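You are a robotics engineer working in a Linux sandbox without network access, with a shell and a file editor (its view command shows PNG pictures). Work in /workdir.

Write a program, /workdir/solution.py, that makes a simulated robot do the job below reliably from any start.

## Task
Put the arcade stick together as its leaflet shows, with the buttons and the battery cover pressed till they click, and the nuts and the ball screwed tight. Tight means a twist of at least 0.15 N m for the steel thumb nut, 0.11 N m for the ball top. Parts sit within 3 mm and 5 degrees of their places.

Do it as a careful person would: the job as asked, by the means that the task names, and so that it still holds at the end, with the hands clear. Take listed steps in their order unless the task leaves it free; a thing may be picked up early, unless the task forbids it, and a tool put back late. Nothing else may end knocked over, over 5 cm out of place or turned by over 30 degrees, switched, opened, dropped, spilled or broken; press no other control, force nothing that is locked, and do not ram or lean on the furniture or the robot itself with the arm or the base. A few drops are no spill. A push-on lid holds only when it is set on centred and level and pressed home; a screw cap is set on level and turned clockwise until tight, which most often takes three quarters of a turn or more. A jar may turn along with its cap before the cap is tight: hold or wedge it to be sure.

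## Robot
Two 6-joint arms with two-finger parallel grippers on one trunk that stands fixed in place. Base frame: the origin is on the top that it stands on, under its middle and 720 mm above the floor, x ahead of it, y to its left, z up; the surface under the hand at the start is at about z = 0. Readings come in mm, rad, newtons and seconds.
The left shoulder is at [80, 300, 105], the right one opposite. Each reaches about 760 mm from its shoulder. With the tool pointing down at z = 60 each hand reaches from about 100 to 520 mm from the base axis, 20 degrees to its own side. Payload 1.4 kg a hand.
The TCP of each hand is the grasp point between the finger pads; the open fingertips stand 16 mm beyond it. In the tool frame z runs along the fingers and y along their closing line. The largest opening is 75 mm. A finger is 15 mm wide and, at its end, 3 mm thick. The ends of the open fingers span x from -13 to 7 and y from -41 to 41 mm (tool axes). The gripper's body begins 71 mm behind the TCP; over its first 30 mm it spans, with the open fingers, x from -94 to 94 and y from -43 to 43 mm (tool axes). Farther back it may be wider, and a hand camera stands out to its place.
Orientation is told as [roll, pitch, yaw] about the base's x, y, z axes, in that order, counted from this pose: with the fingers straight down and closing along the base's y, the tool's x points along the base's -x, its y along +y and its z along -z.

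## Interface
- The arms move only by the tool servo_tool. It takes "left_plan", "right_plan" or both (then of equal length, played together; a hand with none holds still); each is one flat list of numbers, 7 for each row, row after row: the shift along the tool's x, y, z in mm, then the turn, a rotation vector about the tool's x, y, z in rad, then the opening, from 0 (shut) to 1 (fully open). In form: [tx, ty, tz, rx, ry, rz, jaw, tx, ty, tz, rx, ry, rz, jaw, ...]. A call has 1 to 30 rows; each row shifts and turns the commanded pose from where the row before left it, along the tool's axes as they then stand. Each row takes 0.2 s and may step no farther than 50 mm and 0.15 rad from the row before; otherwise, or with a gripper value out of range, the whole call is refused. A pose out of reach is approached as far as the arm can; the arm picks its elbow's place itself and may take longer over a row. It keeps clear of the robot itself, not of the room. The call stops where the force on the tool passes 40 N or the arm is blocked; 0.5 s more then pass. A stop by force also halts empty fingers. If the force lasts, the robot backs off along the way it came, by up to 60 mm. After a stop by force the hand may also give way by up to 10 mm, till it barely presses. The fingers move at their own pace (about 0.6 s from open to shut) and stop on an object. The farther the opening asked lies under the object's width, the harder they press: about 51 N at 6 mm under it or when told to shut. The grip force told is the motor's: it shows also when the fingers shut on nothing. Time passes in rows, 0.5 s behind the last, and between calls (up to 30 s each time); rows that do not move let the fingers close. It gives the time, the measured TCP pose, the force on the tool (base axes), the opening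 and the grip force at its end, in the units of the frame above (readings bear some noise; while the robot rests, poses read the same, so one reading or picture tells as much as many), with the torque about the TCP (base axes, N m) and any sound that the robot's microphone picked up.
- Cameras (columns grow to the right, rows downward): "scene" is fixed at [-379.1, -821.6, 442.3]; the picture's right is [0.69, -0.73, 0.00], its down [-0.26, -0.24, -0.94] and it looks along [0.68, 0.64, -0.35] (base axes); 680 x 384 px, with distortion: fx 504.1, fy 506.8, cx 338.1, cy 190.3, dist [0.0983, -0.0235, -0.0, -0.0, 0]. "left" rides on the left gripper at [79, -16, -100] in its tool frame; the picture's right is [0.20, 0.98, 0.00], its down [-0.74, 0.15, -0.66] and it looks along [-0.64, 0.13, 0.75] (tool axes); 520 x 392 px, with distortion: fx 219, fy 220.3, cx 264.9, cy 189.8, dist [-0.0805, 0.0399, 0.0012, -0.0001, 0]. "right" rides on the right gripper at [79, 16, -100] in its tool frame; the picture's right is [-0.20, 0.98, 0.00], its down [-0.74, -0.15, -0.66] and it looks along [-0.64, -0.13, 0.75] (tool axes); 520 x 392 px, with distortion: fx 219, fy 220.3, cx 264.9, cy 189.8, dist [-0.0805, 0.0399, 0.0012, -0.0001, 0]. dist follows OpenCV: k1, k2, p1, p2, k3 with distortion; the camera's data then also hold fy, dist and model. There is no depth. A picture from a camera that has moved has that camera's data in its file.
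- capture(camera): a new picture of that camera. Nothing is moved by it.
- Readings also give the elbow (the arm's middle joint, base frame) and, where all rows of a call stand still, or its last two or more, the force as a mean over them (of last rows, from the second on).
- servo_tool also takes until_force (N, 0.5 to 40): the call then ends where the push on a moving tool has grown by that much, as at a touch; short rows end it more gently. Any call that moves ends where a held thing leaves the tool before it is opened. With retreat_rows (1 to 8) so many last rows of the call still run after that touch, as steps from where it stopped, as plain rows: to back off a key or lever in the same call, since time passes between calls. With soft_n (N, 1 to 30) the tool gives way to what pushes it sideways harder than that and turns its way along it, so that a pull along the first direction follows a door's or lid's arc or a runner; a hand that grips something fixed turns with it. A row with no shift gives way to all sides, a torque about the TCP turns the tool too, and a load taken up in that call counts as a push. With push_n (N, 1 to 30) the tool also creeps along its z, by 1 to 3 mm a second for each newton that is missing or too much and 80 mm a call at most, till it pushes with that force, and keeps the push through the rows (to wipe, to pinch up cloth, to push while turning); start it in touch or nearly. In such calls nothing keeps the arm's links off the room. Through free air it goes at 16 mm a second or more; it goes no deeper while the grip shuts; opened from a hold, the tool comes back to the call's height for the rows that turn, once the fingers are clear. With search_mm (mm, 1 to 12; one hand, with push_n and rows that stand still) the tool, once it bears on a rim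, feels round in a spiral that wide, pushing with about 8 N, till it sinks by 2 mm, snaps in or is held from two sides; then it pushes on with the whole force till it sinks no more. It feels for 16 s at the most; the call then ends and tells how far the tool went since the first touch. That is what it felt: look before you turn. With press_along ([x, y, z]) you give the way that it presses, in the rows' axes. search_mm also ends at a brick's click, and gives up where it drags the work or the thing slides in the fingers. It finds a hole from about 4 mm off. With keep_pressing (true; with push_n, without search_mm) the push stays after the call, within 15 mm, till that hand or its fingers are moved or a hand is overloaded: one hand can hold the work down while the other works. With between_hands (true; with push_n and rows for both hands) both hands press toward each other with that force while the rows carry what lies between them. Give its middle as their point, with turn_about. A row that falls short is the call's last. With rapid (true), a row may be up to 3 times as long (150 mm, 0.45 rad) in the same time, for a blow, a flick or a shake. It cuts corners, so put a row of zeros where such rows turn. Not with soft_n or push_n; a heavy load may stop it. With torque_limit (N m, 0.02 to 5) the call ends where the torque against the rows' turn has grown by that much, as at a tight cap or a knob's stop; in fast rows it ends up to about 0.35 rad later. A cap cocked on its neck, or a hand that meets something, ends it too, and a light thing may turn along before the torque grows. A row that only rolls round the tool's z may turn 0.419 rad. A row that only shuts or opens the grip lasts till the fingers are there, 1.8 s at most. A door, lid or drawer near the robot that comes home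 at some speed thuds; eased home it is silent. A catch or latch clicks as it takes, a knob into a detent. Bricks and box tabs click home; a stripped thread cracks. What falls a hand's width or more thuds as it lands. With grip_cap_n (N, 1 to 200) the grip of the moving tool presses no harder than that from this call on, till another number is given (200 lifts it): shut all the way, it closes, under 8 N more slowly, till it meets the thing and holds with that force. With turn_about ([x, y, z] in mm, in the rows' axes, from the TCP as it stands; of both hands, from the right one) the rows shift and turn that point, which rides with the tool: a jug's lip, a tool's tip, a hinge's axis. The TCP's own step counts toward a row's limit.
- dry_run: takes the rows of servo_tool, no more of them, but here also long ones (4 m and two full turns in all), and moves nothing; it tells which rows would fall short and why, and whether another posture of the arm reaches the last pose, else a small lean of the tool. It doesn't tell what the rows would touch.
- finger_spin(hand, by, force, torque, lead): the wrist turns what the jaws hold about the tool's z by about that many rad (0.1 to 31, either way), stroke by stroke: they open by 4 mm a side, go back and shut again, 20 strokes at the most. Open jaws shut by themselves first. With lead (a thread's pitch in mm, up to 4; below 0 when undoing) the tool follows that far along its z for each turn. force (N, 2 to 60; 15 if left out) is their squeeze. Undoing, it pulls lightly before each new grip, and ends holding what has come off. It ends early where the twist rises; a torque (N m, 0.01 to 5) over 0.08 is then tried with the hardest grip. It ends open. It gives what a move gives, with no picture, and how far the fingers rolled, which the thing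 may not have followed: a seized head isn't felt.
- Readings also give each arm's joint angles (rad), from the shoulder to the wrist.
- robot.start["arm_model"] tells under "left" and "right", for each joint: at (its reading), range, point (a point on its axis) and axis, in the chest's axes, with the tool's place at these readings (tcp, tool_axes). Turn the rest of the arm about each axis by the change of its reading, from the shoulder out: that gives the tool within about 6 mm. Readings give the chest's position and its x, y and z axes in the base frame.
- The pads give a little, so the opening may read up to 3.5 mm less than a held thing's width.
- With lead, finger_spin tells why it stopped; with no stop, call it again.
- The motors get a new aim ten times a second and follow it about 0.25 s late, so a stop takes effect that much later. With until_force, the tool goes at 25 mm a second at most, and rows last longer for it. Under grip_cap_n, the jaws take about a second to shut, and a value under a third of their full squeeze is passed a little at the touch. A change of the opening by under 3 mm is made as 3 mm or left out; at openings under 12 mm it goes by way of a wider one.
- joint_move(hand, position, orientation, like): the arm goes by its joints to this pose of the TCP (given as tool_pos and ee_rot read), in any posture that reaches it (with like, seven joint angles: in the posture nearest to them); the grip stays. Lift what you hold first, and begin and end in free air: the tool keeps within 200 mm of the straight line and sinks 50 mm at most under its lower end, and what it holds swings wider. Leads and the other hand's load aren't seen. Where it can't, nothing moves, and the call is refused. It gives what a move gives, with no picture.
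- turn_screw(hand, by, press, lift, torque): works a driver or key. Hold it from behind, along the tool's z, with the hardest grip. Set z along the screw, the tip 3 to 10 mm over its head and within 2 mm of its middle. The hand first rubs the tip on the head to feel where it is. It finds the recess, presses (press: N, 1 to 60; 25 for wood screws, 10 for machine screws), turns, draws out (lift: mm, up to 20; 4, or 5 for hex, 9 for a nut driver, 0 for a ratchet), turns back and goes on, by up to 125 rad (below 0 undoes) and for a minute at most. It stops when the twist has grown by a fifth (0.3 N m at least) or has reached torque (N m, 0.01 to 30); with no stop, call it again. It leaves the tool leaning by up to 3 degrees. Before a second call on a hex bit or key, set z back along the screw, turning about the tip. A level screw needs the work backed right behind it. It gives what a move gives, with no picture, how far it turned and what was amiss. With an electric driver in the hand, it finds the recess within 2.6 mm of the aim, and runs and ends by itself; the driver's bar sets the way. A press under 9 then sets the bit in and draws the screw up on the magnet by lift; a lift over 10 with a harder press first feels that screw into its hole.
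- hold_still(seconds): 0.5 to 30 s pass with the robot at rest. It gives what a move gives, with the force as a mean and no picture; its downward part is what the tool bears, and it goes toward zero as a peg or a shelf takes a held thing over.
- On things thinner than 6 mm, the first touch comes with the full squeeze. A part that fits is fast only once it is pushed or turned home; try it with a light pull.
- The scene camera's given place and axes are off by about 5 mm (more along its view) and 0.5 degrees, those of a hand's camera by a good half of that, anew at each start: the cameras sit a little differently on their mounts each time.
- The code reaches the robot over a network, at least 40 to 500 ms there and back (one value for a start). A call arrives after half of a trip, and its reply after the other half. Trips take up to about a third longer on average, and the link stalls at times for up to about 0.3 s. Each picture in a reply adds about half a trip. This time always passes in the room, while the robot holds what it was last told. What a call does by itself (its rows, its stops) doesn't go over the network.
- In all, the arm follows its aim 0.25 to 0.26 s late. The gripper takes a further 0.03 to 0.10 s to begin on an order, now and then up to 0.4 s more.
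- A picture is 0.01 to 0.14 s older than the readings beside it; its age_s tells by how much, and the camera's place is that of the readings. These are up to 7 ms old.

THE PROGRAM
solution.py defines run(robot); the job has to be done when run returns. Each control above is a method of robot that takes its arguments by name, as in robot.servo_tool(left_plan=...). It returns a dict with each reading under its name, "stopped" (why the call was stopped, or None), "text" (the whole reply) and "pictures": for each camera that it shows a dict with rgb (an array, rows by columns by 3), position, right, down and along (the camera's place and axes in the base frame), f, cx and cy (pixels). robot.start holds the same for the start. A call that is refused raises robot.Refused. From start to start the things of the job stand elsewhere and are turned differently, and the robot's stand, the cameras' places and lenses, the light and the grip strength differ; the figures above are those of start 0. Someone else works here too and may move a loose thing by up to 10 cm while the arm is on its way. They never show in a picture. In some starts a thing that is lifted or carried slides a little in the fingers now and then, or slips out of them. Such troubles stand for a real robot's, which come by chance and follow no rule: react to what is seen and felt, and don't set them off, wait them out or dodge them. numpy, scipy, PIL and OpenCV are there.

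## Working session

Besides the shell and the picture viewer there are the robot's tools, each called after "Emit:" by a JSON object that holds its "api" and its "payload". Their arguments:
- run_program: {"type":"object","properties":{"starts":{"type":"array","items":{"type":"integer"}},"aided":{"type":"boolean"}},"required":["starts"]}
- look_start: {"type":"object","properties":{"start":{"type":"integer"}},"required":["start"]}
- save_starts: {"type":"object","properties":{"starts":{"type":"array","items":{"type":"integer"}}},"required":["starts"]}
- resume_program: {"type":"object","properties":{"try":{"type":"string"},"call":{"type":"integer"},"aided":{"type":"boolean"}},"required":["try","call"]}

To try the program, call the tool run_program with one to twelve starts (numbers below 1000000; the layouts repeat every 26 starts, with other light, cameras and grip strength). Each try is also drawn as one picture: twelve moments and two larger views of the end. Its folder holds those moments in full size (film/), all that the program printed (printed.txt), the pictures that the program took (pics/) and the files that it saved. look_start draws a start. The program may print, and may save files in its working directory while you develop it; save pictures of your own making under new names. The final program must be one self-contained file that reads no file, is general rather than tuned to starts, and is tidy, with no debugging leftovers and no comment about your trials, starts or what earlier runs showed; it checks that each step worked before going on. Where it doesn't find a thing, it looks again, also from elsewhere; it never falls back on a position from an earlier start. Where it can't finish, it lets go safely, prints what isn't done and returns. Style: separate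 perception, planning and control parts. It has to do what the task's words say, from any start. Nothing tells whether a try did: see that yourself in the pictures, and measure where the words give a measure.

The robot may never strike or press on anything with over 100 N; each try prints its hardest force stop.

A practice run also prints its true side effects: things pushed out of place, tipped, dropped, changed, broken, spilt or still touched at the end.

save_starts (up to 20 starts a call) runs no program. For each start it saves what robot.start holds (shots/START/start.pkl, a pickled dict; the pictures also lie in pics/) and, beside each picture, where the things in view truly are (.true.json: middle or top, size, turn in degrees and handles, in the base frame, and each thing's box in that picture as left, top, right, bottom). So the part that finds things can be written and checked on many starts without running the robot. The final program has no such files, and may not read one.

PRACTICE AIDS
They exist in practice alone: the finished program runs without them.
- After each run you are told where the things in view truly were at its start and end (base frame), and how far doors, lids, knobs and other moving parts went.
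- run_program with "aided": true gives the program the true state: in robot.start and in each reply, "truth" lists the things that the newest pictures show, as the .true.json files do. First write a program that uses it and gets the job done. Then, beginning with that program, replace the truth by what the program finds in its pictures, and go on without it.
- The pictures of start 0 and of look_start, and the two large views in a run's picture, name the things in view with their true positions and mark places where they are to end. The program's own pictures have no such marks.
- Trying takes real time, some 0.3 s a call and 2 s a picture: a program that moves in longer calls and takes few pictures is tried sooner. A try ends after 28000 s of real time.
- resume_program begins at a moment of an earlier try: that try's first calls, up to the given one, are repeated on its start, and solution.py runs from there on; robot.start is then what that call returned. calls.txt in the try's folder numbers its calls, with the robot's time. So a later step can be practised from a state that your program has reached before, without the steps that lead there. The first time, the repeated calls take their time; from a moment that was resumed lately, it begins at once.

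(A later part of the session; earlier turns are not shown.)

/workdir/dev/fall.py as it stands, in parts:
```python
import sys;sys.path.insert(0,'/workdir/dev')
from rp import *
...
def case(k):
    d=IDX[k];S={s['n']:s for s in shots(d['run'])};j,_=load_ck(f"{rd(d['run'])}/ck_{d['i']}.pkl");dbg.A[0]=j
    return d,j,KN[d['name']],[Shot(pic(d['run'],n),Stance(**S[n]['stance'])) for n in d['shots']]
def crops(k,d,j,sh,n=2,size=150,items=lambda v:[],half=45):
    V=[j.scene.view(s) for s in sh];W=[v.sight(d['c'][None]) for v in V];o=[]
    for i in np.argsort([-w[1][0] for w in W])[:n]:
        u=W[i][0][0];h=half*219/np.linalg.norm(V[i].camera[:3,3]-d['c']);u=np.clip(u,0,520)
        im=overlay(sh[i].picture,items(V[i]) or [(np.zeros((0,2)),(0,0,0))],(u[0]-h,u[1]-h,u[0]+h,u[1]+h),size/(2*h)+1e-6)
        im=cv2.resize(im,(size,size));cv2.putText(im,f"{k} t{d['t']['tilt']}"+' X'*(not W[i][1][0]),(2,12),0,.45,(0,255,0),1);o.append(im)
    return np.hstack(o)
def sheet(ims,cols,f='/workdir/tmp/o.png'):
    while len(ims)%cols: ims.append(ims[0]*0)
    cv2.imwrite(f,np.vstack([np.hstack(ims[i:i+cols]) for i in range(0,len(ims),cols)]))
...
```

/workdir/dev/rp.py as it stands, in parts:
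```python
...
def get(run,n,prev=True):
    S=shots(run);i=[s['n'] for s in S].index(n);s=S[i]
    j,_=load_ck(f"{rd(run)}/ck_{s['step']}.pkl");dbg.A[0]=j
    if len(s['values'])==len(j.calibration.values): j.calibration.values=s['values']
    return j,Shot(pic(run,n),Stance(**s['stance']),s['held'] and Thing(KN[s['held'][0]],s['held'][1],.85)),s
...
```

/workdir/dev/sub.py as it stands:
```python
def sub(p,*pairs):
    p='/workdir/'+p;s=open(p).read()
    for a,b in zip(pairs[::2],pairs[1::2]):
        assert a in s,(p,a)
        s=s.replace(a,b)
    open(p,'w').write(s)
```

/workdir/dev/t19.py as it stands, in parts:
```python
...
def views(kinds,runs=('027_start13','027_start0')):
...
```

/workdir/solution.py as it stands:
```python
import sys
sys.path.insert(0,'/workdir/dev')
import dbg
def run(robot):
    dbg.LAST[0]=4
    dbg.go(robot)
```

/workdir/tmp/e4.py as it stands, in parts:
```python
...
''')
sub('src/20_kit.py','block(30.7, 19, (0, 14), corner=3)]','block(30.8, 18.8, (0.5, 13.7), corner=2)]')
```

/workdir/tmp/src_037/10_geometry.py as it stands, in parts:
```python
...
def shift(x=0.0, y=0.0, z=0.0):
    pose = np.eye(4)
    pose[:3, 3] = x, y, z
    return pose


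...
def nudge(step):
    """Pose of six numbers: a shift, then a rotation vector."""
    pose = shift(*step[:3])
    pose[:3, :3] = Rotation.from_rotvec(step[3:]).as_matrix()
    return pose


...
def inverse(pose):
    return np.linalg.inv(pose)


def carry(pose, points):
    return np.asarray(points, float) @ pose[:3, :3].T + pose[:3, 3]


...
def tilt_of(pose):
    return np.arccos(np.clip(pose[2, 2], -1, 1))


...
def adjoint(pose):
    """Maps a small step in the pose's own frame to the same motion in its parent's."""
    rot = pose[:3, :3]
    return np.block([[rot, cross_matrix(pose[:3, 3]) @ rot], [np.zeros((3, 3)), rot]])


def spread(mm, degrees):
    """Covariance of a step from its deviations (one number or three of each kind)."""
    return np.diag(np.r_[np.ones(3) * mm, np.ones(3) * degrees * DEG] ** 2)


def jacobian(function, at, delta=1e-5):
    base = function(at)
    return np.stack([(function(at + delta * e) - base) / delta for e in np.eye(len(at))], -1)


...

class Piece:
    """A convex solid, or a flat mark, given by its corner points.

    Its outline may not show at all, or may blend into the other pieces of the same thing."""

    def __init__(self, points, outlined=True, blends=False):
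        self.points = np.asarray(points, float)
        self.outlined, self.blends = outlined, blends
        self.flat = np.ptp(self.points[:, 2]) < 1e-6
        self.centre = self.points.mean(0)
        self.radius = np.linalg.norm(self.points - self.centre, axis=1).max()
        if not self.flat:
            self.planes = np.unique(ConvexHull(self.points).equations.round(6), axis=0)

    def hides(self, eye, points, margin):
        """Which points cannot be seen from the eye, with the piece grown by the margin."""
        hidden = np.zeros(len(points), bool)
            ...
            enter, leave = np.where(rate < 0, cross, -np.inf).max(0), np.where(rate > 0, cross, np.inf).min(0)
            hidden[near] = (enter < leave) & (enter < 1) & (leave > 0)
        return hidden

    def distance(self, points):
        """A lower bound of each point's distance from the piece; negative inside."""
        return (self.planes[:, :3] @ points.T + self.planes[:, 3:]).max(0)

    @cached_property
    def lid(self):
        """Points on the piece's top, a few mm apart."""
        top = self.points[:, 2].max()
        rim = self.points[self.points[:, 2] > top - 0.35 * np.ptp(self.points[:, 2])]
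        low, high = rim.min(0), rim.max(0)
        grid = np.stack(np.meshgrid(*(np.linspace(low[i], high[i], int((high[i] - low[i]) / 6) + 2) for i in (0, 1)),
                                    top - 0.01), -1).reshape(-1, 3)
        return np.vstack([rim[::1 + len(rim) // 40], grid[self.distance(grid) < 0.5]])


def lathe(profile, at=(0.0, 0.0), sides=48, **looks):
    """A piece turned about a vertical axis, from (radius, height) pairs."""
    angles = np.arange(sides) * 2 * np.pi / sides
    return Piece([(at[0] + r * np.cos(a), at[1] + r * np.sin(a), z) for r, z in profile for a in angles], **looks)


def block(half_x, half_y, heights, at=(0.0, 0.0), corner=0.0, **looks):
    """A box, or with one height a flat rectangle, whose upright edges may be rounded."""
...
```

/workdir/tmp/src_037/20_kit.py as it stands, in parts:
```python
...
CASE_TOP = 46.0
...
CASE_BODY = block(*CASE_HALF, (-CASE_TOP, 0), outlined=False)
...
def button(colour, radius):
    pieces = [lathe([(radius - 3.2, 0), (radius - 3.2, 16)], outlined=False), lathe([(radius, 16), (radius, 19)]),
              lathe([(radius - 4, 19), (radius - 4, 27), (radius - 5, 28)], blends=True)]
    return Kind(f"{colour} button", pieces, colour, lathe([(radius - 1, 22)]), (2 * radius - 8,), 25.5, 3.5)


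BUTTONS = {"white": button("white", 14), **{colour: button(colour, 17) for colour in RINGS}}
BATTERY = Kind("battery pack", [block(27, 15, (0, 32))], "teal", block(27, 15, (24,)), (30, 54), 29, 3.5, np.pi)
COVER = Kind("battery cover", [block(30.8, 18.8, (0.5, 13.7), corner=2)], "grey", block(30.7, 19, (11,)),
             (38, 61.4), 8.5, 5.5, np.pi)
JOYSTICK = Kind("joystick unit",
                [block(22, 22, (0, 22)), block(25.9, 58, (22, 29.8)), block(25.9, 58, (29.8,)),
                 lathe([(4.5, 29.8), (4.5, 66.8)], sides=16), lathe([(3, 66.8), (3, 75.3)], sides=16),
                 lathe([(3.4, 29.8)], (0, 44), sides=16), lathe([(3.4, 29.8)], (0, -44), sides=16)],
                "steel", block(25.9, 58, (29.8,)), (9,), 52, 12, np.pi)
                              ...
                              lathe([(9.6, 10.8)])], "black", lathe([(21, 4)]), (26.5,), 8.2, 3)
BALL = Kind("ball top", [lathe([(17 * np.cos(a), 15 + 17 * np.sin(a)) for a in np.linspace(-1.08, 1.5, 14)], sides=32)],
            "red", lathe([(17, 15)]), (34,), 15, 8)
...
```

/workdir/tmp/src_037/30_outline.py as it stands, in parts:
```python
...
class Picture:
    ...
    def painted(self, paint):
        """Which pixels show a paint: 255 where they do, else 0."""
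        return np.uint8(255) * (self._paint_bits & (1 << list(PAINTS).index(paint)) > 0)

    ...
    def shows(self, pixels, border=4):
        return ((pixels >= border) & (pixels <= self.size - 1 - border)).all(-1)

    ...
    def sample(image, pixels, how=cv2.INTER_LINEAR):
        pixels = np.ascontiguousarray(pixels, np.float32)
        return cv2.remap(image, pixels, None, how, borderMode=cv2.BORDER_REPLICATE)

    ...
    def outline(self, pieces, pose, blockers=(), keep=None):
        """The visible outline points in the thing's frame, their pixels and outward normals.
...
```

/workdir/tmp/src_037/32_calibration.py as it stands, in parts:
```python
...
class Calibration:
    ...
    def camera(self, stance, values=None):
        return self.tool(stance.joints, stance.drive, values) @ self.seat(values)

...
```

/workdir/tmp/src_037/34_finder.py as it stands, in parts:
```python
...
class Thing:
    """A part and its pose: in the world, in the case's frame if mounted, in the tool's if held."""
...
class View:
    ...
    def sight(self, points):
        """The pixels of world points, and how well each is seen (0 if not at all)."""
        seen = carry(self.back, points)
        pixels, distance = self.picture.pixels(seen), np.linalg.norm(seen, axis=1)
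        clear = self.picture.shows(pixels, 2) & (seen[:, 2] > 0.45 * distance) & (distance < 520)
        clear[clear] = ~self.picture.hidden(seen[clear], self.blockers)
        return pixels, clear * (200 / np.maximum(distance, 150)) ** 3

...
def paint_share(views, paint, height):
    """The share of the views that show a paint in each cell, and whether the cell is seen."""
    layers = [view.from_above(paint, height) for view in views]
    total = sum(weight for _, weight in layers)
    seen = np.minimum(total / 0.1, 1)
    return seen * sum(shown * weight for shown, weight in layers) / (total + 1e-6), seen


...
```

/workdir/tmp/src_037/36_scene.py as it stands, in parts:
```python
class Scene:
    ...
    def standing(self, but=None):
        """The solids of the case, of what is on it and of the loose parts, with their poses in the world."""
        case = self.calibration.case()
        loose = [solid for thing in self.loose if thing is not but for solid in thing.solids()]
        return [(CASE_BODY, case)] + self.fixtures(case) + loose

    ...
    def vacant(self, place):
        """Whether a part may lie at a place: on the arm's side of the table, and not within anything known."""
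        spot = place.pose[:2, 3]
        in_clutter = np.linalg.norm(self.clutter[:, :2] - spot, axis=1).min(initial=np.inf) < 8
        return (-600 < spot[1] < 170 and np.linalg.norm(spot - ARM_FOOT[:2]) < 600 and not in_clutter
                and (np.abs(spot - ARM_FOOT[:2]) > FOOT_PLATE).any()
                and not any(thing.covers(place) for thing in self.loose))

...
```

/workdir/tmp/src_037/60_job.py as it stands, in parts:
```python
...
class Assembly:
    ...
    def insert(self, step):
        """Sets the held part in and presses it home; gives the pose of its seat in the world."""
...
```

View /workdir/tmp/o.png

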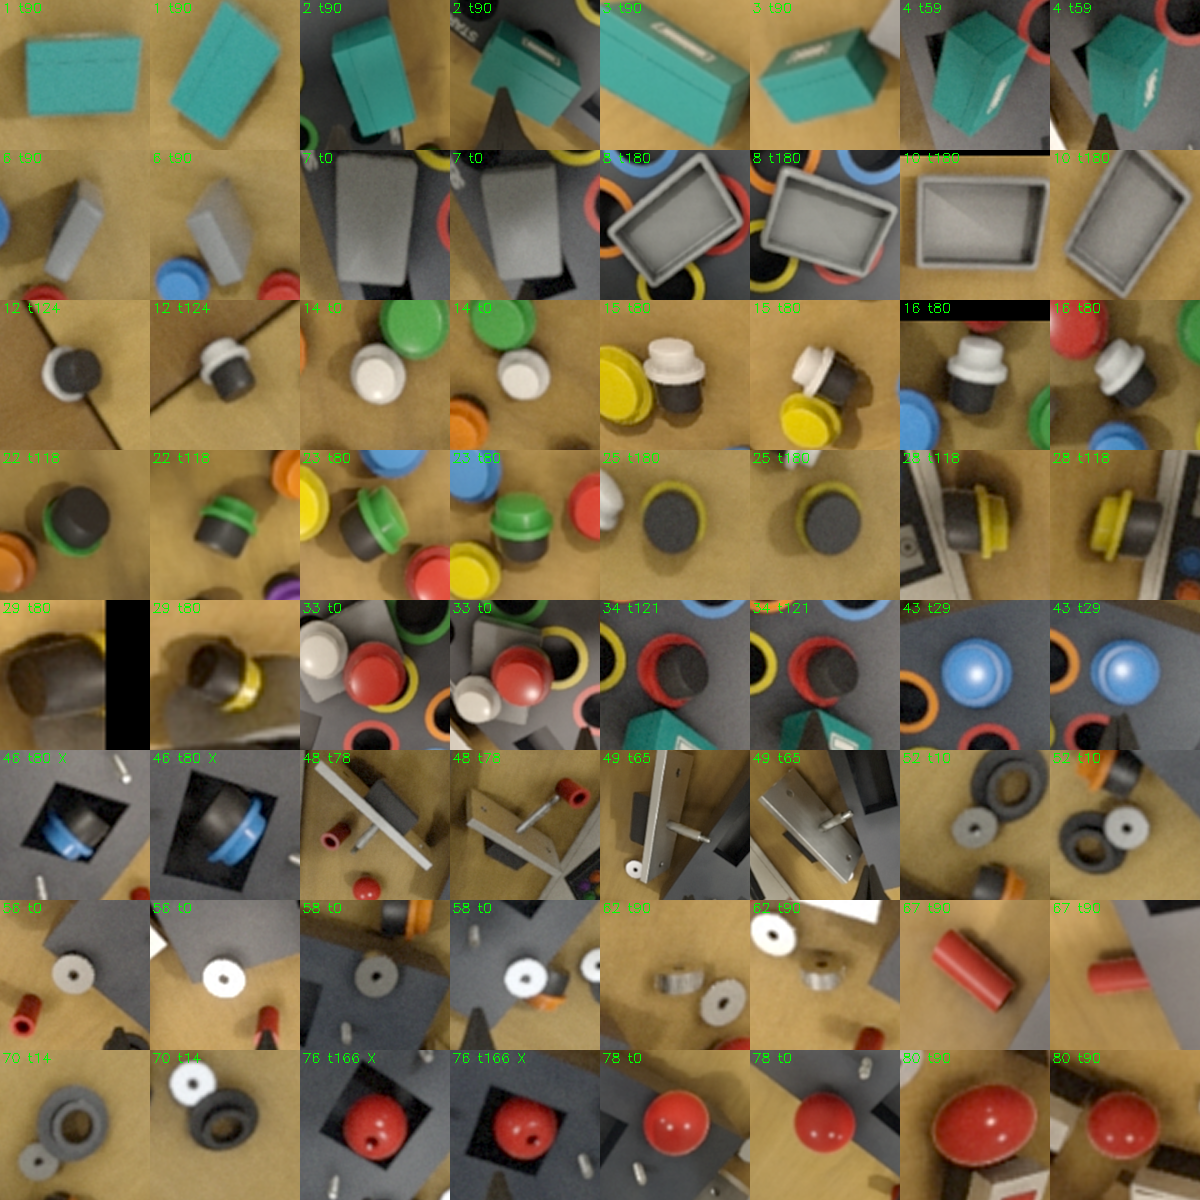

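```bash
cd /workdir; cat > tmp/e2.py <<'E'
import sys;sys.path.insert(0,'/workdir/dev')
from sub import sub
sub('src/10_geometry.py',
'''class Piece:
    """A convex solid, or a flat mark, given by its corner points.

    Its outline may not show at all, or may blend into the other pieces of the same thing."""

    def __init__(self, points, outlined=True, blends=False):
        self.points = np.asarray(points, float)
        self.outlined, self.blends = outlined, blends
''','''def all_round(count):
    """Directions spread evenly over the sphere."""
    up, swing = np.linspace(1, -1, count), np.arange(count) * np.pi * (3 - np.sqrt(5))
    return np.c_[np.sqrt(1 - up ** 2)[:, None] * np.c_[np.cos(swing), np.sin(swing)], up]


class Piece:
    """A convex solid, or a flat mark, given by its corner points.

    Its outline may not show at all, or may blend into the other pieces of the same thing.
    It may have a paint of its own."""

    def __init__(self, points, outlined=True, blends=False, paint=None):
        self.points = np.asarray(points, float)
        self.outlined, self.blends, self.paint = outlined, blends, paint
''',
'''    @cached_property
    def lid(self):
''','''    @cached_property
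    def skin(self):
        """Points all over the piece's surface."""
        ways = all_round(int(20 + 4 * self.radius)) * np.ptp(self.points, axis=0)
        room = -self.planes[:, :3] @ self.centre - self.planes[:, 3]
        return self.centre + ways / (ways @ self.planes[:, :3].T / room).max(1)[:, None]

    @cached_property
    def lid(self):
''')
sub('src/20_kit.py',
'''    pieces = [lathe([(radius - 3.2, 0), (radius - 3.2, 16)], outlined=False), lathe([(radius, 16), (radius, 19)]),
''','''    pieces = [lathe([(radius - 3.2, 0), (radius - 3.2, 16)], outlined=False, paint="black"),
              lathe([(radius, 16), (radius, 19)]),
''',
'[block(22, 22, (0, 22)), block','[block(22, 22, (0, 22), paint="black"), block',
'[block(27, 15, (0, 32))]','[block(27, 15, (0, 32)), block(12.8, 5.5, (32,))]',
'[block(30.8, 18.8, (0.5, 13.7), corner=2)]','[block(30.8, 18.8, (0.5, 13.7), corner=2), block(27.6, 15.6, (0.5,))]',
'np.linspace(-1.08, 1.5, 14)], sides=32)],','np.linspace(-1.08, 1.5, 14)], sides=32),\n                         lathe([(3.2, 0)], sides=16)],')
E
python3 tmp/e2.py
cat > src/35_fallen.py <<'E'


def traces(kind, views, floor):
    """Patches of the kind's paint on a level floor, as things whose score tells how clear they are."""
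    share, _ = paint_share(views, kind.paint, floor + 2)
    glow = cv2.GaussianBlur(share, (0, 0), 9 / CELL) - cv2.GaussianBlur(share, (0, 0), 36 / CELL)
    peaks = np.argwhere((glow == cv2.dilate(glow, np.ones((15, 15)))) & (glow > 0.06))
    return [Thing(kind, shift(*CELLS[i, j], floor), glow[i, j]) for i, j in peaks]


class Sighting:
    """Finds the pose of a part that may lie any way up, from several views of it."""
    VIEW_NOISE = spread(0.5, 0.5)

    def __init__(self, kind, views):
        self.kind, self.views = kind, views
        self.skin = np.vstack([piece.skin for piece in kind.solids])
        self.dark = np.concatenate([np.full(len(piece.skin), piece.paint is not None) for piece in kind.solids])
        self.middle = shift(z=kind.height / 2)
        self.gaps = [cv2.merge([cv2.distanceTransform(~view.picture.painted(paint), cv2.DIST_L2, 5)
                                for paint in (kind.paint, "black")]) for view in views]

    def _shown(self, view, pose):
        """Which points of the part's skin a view shows."""
        eye = carry(inverse(pose), view.camera[:3, 3])
        hidden = np.any([piece.hides(eye, self.skin, -0.15) for piece in self.kind.solids], 0)
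        return ~hidden & (view.sight(carry(pose, self.skin))[1] > 0)

    def _misses(self, pose, shown):
        """By how many pixels each of these points lies beside its paint."""
        misses = [np.zeros(0)]
        for view, gaps, which in zip(self.views, self.gaps, shown):
            if which.any():
                pixels = view.picture.pixels(carry(view.back @ pose, self.skin[which]))
                misses.append(np.choose(self.dark[which], view.picture.sample(gaps, pixels[None])[0].T))
        return np.concatenate(misses)

    def onto_paint(self, pose):
        """Moves a pose till the part lies within its paints in all views."""
        scale = np.r_[np.ones(3), np.full(3, 1 / self.kind.radius)]
        for _ in range(4):
            shown = [self._shown(view, pose) for view in self.views]

            def moved(step):
                return pose @ self.middle @ nudge(step * scale) @ inverse(self.middle)

            def misfit(step):
                return np.r_[self._misses(moved(step), shown), 0.1 * step]
            pose = moved(least_squares(misfit, np.zeros(6), lambda step: jacobian(misfit, step, 0.4), loss="soft_l1",
                                       x_scale=10.0, max_nfev=6).x)
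        return pose

    def onto_edges(self, pose):
        covariance = adjoint(self.middle) @ spread(2.0, 8.0) @ adjoint(self.middle).T
        for view in self.views * 2:
            covariance = covariance + self.VIEW_NOISE
            fit = view.fit(self.kind.pieces, pose, covariance, 3.0)
            pose, covariance = fit.pose, np.linalg.inv(np.linalg.inv(covariance) + fit.information)
        return pose

    def on_paint(self, pose):
        return self._misses(pose, [self._shown(view, pose) for view in self.views]) < 1.5

    def judge(self, pose):
        fits = [view.fit(self.kind.pieces, pose, 2 * self.VIEW_NOISE, 2.0) for view in self.views]
        seen, held = sum(fit.seen for fit in fits), sum(fit.seen * fit.support for fit in fits)
        paint = self.on_paint(pose)
        return seen, held / (seen + 1e-9), len(paint), paint.sum() / (len(paint) + 1e-9)

    def starts(self, place):
        turns = Rotation.create_group("O" if self.kind.period else "T").as_rotvec()
        return [place @ nudge(np.r_[0, 0, 15, spin]) @ inverse(self.middle) for spin in turns]
E
cat > dev/t40.py <<'E'
from fall import *
import time
ims=[]
for k in map(int,sys.argv[1:]):
    d,j,kind,sh=case(k);t0=time.time();sc=j.scene
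    V=[sc.view(s,sc.standing()) for s in sh]
    T=sorted([t for t in traces(kind,V,0) if sc.vacant(t)]+[t for t in traces(kind,V,CASE_TOP) if CASE_BODY.distance(carry(inverse(j.calibration.case()),t.pose[:3,3][None]))[0]<1],key=lambda t:-t.score)
    e=[np.linalg.norm(t.pose[:2,3]-d['c'][:2]) for t in T];r=int(np.argmin(e)) if e else -1
    o=f"{k} {kind.name[:12]:12s} t{d['t']['tilt']:3d} trace {r}/{len(T)} "+(f"e{e[r]:.0f} s{T[r].score:.2f}" if e else '')
    place=T[r].pose if e and e[r]<35 else shift(*d['c'][:2],0 if d['c'][2]<45 else 46)
    W=np.array([v.sight(place[:3,3][None]+[0,0,25])[1][0] for v in V]);V=[V[i] for i in np.argsort(-W)[:4] if W[i]>0]
    if not V: print(o,'unseen');continue
    S=Sighting(kind,V);P=[S.onto_paint(p) for p in S.starts(place)];t1=time.time()
    P.sort(key=lambda p:-(S.on_paint(p)-.5).sum())
    P=[S.onto_edges(p) for p in P[:12]];J=np.array([S.judge(p) for p in P]);ev=J[:,0]*(J[:,1]-.5)+J[:,2]*(J[:,3]-.7);b=ev.argmax()
    c=carry(P[b],[0,0,kind.height/2]);err=np.linalg.norm(c-d['c'])
    print(o,f"v{len(V)} | tilt {tilt_of(P[b])/DEG:.0f} err {err:.1f} rank {b} J {J[b].round(2)} t {t1-t0:.0f}+{time.time()-t1:.0f}",'BAD'*bool(err>5 or abs(tilt_of(P[b])/DEG-d['t']['tilt'])>15),flush=True)
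    ims.append(crops(k,d,j,sh,half=80 if kind is JOYSTICK else 45,items=lambda v:[(v.picture.outline(kind.pieces,v.back@P[b])[1],(255,0,255))]))
sheet(ims,4,os.environ.get('O','/workdir/tmp/o.png'))
E
cd dev; export OMP_NUM_THREADS=1; (timeout 560 python3 t40.py 1 2 3 4 6 7 8 10 12 14 15 16 22 23 25 28 > ../tmp/a.txt 2>&1 &  O=/workdir/tmp/o2.png timeout 560 python3 t40.py 29 33 34 43 46 48 49 52 56 58 62 67 70 76 78 80 > ../tmp/b.txt 2>&1; wait); cat ../tmp/a.txt ../tmp/b.txt
```

```text
1 battery pack t 90 trace 0/1 e5 s0.67 v4 | tilt 134 err 7.3 rank 0 J [301.     0.54 306.     0.88] t 3+2 BAD
2 battery pack t 90 trace 0/3 e10 s0.66 v4 | tilt 88 err 5.4 rank 10 J [271.     0.67 255.     0.86] t 2+2 BAD
3 battery pack t 90 trace 0/1 e19 s0.72 v2 | tilt 113 err 28.9 rank 9 J [113.     0.57 163.     0.87] t 2+1 BAD
4 battery pack t 59 trace 0/1 e15 s0.63 v4 | tilt 59 err 1.0 rank 3 J [337.     0.94 272.     0.94] t 2+2 
6 battery cove t 90 trace 6/12 e11 s0.44 v4 | tilt 91 err 2.1 rank 9 J [276.     0.95 308.     0.88] t 2+2 
7 battery cove t  0 trace 1/14 e10 s0.55 v4 | tilt 12 err 5.5 rank 3 J [342.     0.77 304.     1.  ] t 2+2 BAD
8 battery cove t180 trace 2/13 e13 s0.48 v4 | tilt 2 err 0.4 rank 0 J [287.     0.98 331.     0.98] t 2+2 BAD
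10 battery cove t180 trace 0/17 e2 s0.71 v4 | tilt 75 err 3.9 rank 3 J [298.     0.59 333.     0.98] t 2+2 BAD
12 white button t124 trace 2/3 e16 s0.17 v4 | tilt 126 err 4.0 rank 3 J [121.     0.88 317.     0.86] t 1+2 
14 white button t  0 trace 1/4 e143 s0.22 v4 | tilt 6 err 2.4 rank 0 J [100.     1.   299.     0.97] t 2+2 
15 white button t 80 trace 3/5 e240 s0.23 v4 | tilt 79 err 0.6 rank 2 J [107.     0.97 358.     0.81] t 2+2 
16 white button t 80 trace 2/3 e85 s0.07 v4 | tilt 78 err 0.8 rank 2 J [116.     0.99 360.     0.87] t 1+2 
22 green button t118 trace 1/2 e13 s0.22 v4 | tilt 121 err 1.4 rank 2 J [115.     0.89 349.     0.74] t 2+2 
23 green button t 80 trace 0/6 e7 s0.46 v4 | tilt 80 err 2.2 rank 4 J [146.     0.97 432.     0.78] t 2+2 
25 yellow butto t180 trace 1/2 e12 s0.13 v4 | tilt 162 err 2.0 rank 0 J [137.     0.87 318.     0.78] t 1+2 BAD
28 yellow butto t118 trace 0/4 e4 s0.33 v4 | tilt 118 err 1.3 rank 9 J [115.     0.89 439.     0.67] t 2+2 
29 yellow butto t 80 trace 1/2 e45 s0.17 v2 | tilt 161 err 250.5 rank 2 J [0. 0. 0. 0.] t 2+1 BAD
33 red button   t  0 trace 0/4 e12 s0.49 v4 | tilt 65 err 7.8 rank 4 J [188.     0.59 407.     0.94] t 1+2 BAD
34 red button   t121 trace 0/3 e14 s0.44 v4 | tilt 139 err 7.5 rank 6 J [127.     0.7  339.     0.97] t 1+2 BAD
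43 blue button  t 29 trace 0/1 e1 s0.67 v4 | tilt 11 err 2.2 rank 3 J [172.     0.72 343.     0.96] t 1+2 BAD
46 blue button  t 80 trace 0/3 e7 s0.40 v4 | tilt 81 err 1.3 rank 2 J [ 72.    0.9 208.    1. ] t 1+1 
48 joystick uni t 78 trace 4/11 e19 s0.30 v4 | tilt 71 err 3.3 rank 3 J [826.     0.52 906.     0.68] t 2+3 
49 joystick uni t 65 trace 6/13 e20 s0.15 v3 | tilt 94 err 19.0 rank 3 J [888.     0.5  734.     0.67] t 2+2 BAD
52 thumb nut    t 10 trace 6/10 e94 s0.14 v4 | tilt 32 err 3.4 rank 2 J [215.     0.73 143.     1.  ] t 1+2 BAD
56 thumb nut    t  0 trace 5/17 e2 s0.41 v4 | tilt 3 err 2.0 rank 7 J [227.     0.97 139.     0.88] t 1+2 
58 thumb nut    t  0 trace 0/13 e3 s0.46 v4 | tilt 152 err 2.9 rank 1 J [160.     0.79 143.     0.93] t 1+2 BAD
62 thumb nut    t 90 trace 5/14 e35 s0.42 v4 | tilt 152 err 34.2 rank 3 J [127.    0.8 149.    1. ] t 1+2 BAD
67 shaft sleeve t 90 trace 1/4 e2 s0.57 v4 | tilt 96 err 0.7 rank 6 J [113.     0.96 128.     0.95] t 1+1 
70 dust washer  t 14 trace 0/19 e6 s0.57 v4 | tilt 14 err 1.8 rank 2 J [248.     0.96 348.     0.91] t 1+2 
76 ball top     t166 trace 1/5 e1 s0.74 v4 | tilt 18 err 4.7 rank 1 J [ 50.   1. 154.   1.] t 1+1 BAD
78 ball top     t  0 trace 0/6 e4 s0.71 v4 | tilt 11 err 0.4 rank 0 J [165.     0.93 220.     0.99] t 1+1 
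80 ball top     t 90 trace 0/3 e19 s0.71 v4 | tilt 141 err 1.5 rank 4 J [168.     0.85 208.     0.98] t 1+1 BAD
```

```bash
cd /workdir && cp tmp/solution_038.py solution.py && wc -l solution.py src/*.py && diff -rq src tmp/src_037
```

```text
  1687 solution.py
    26 src/00_head.py
   198 src/10_geometry.py
   143 src/20_kit.py
   174 src/30_outline.py
   162 src/32_calibration.py
   145 src/34_finder.py
    72 src/35_fallen.py
   172 src/36_scene.py
   217 src/40_planner.py
   117 src/50_arm.py
   118 src/55_hand.py
   231 src/60_job.py
  3462 total
Files src/10_geometry.py and tmp/src_037/10_geometry.py differ
Files src/20_kit.py and tmp/src_037/20_kit.py differ
Only in src: 35_fallen.py
```

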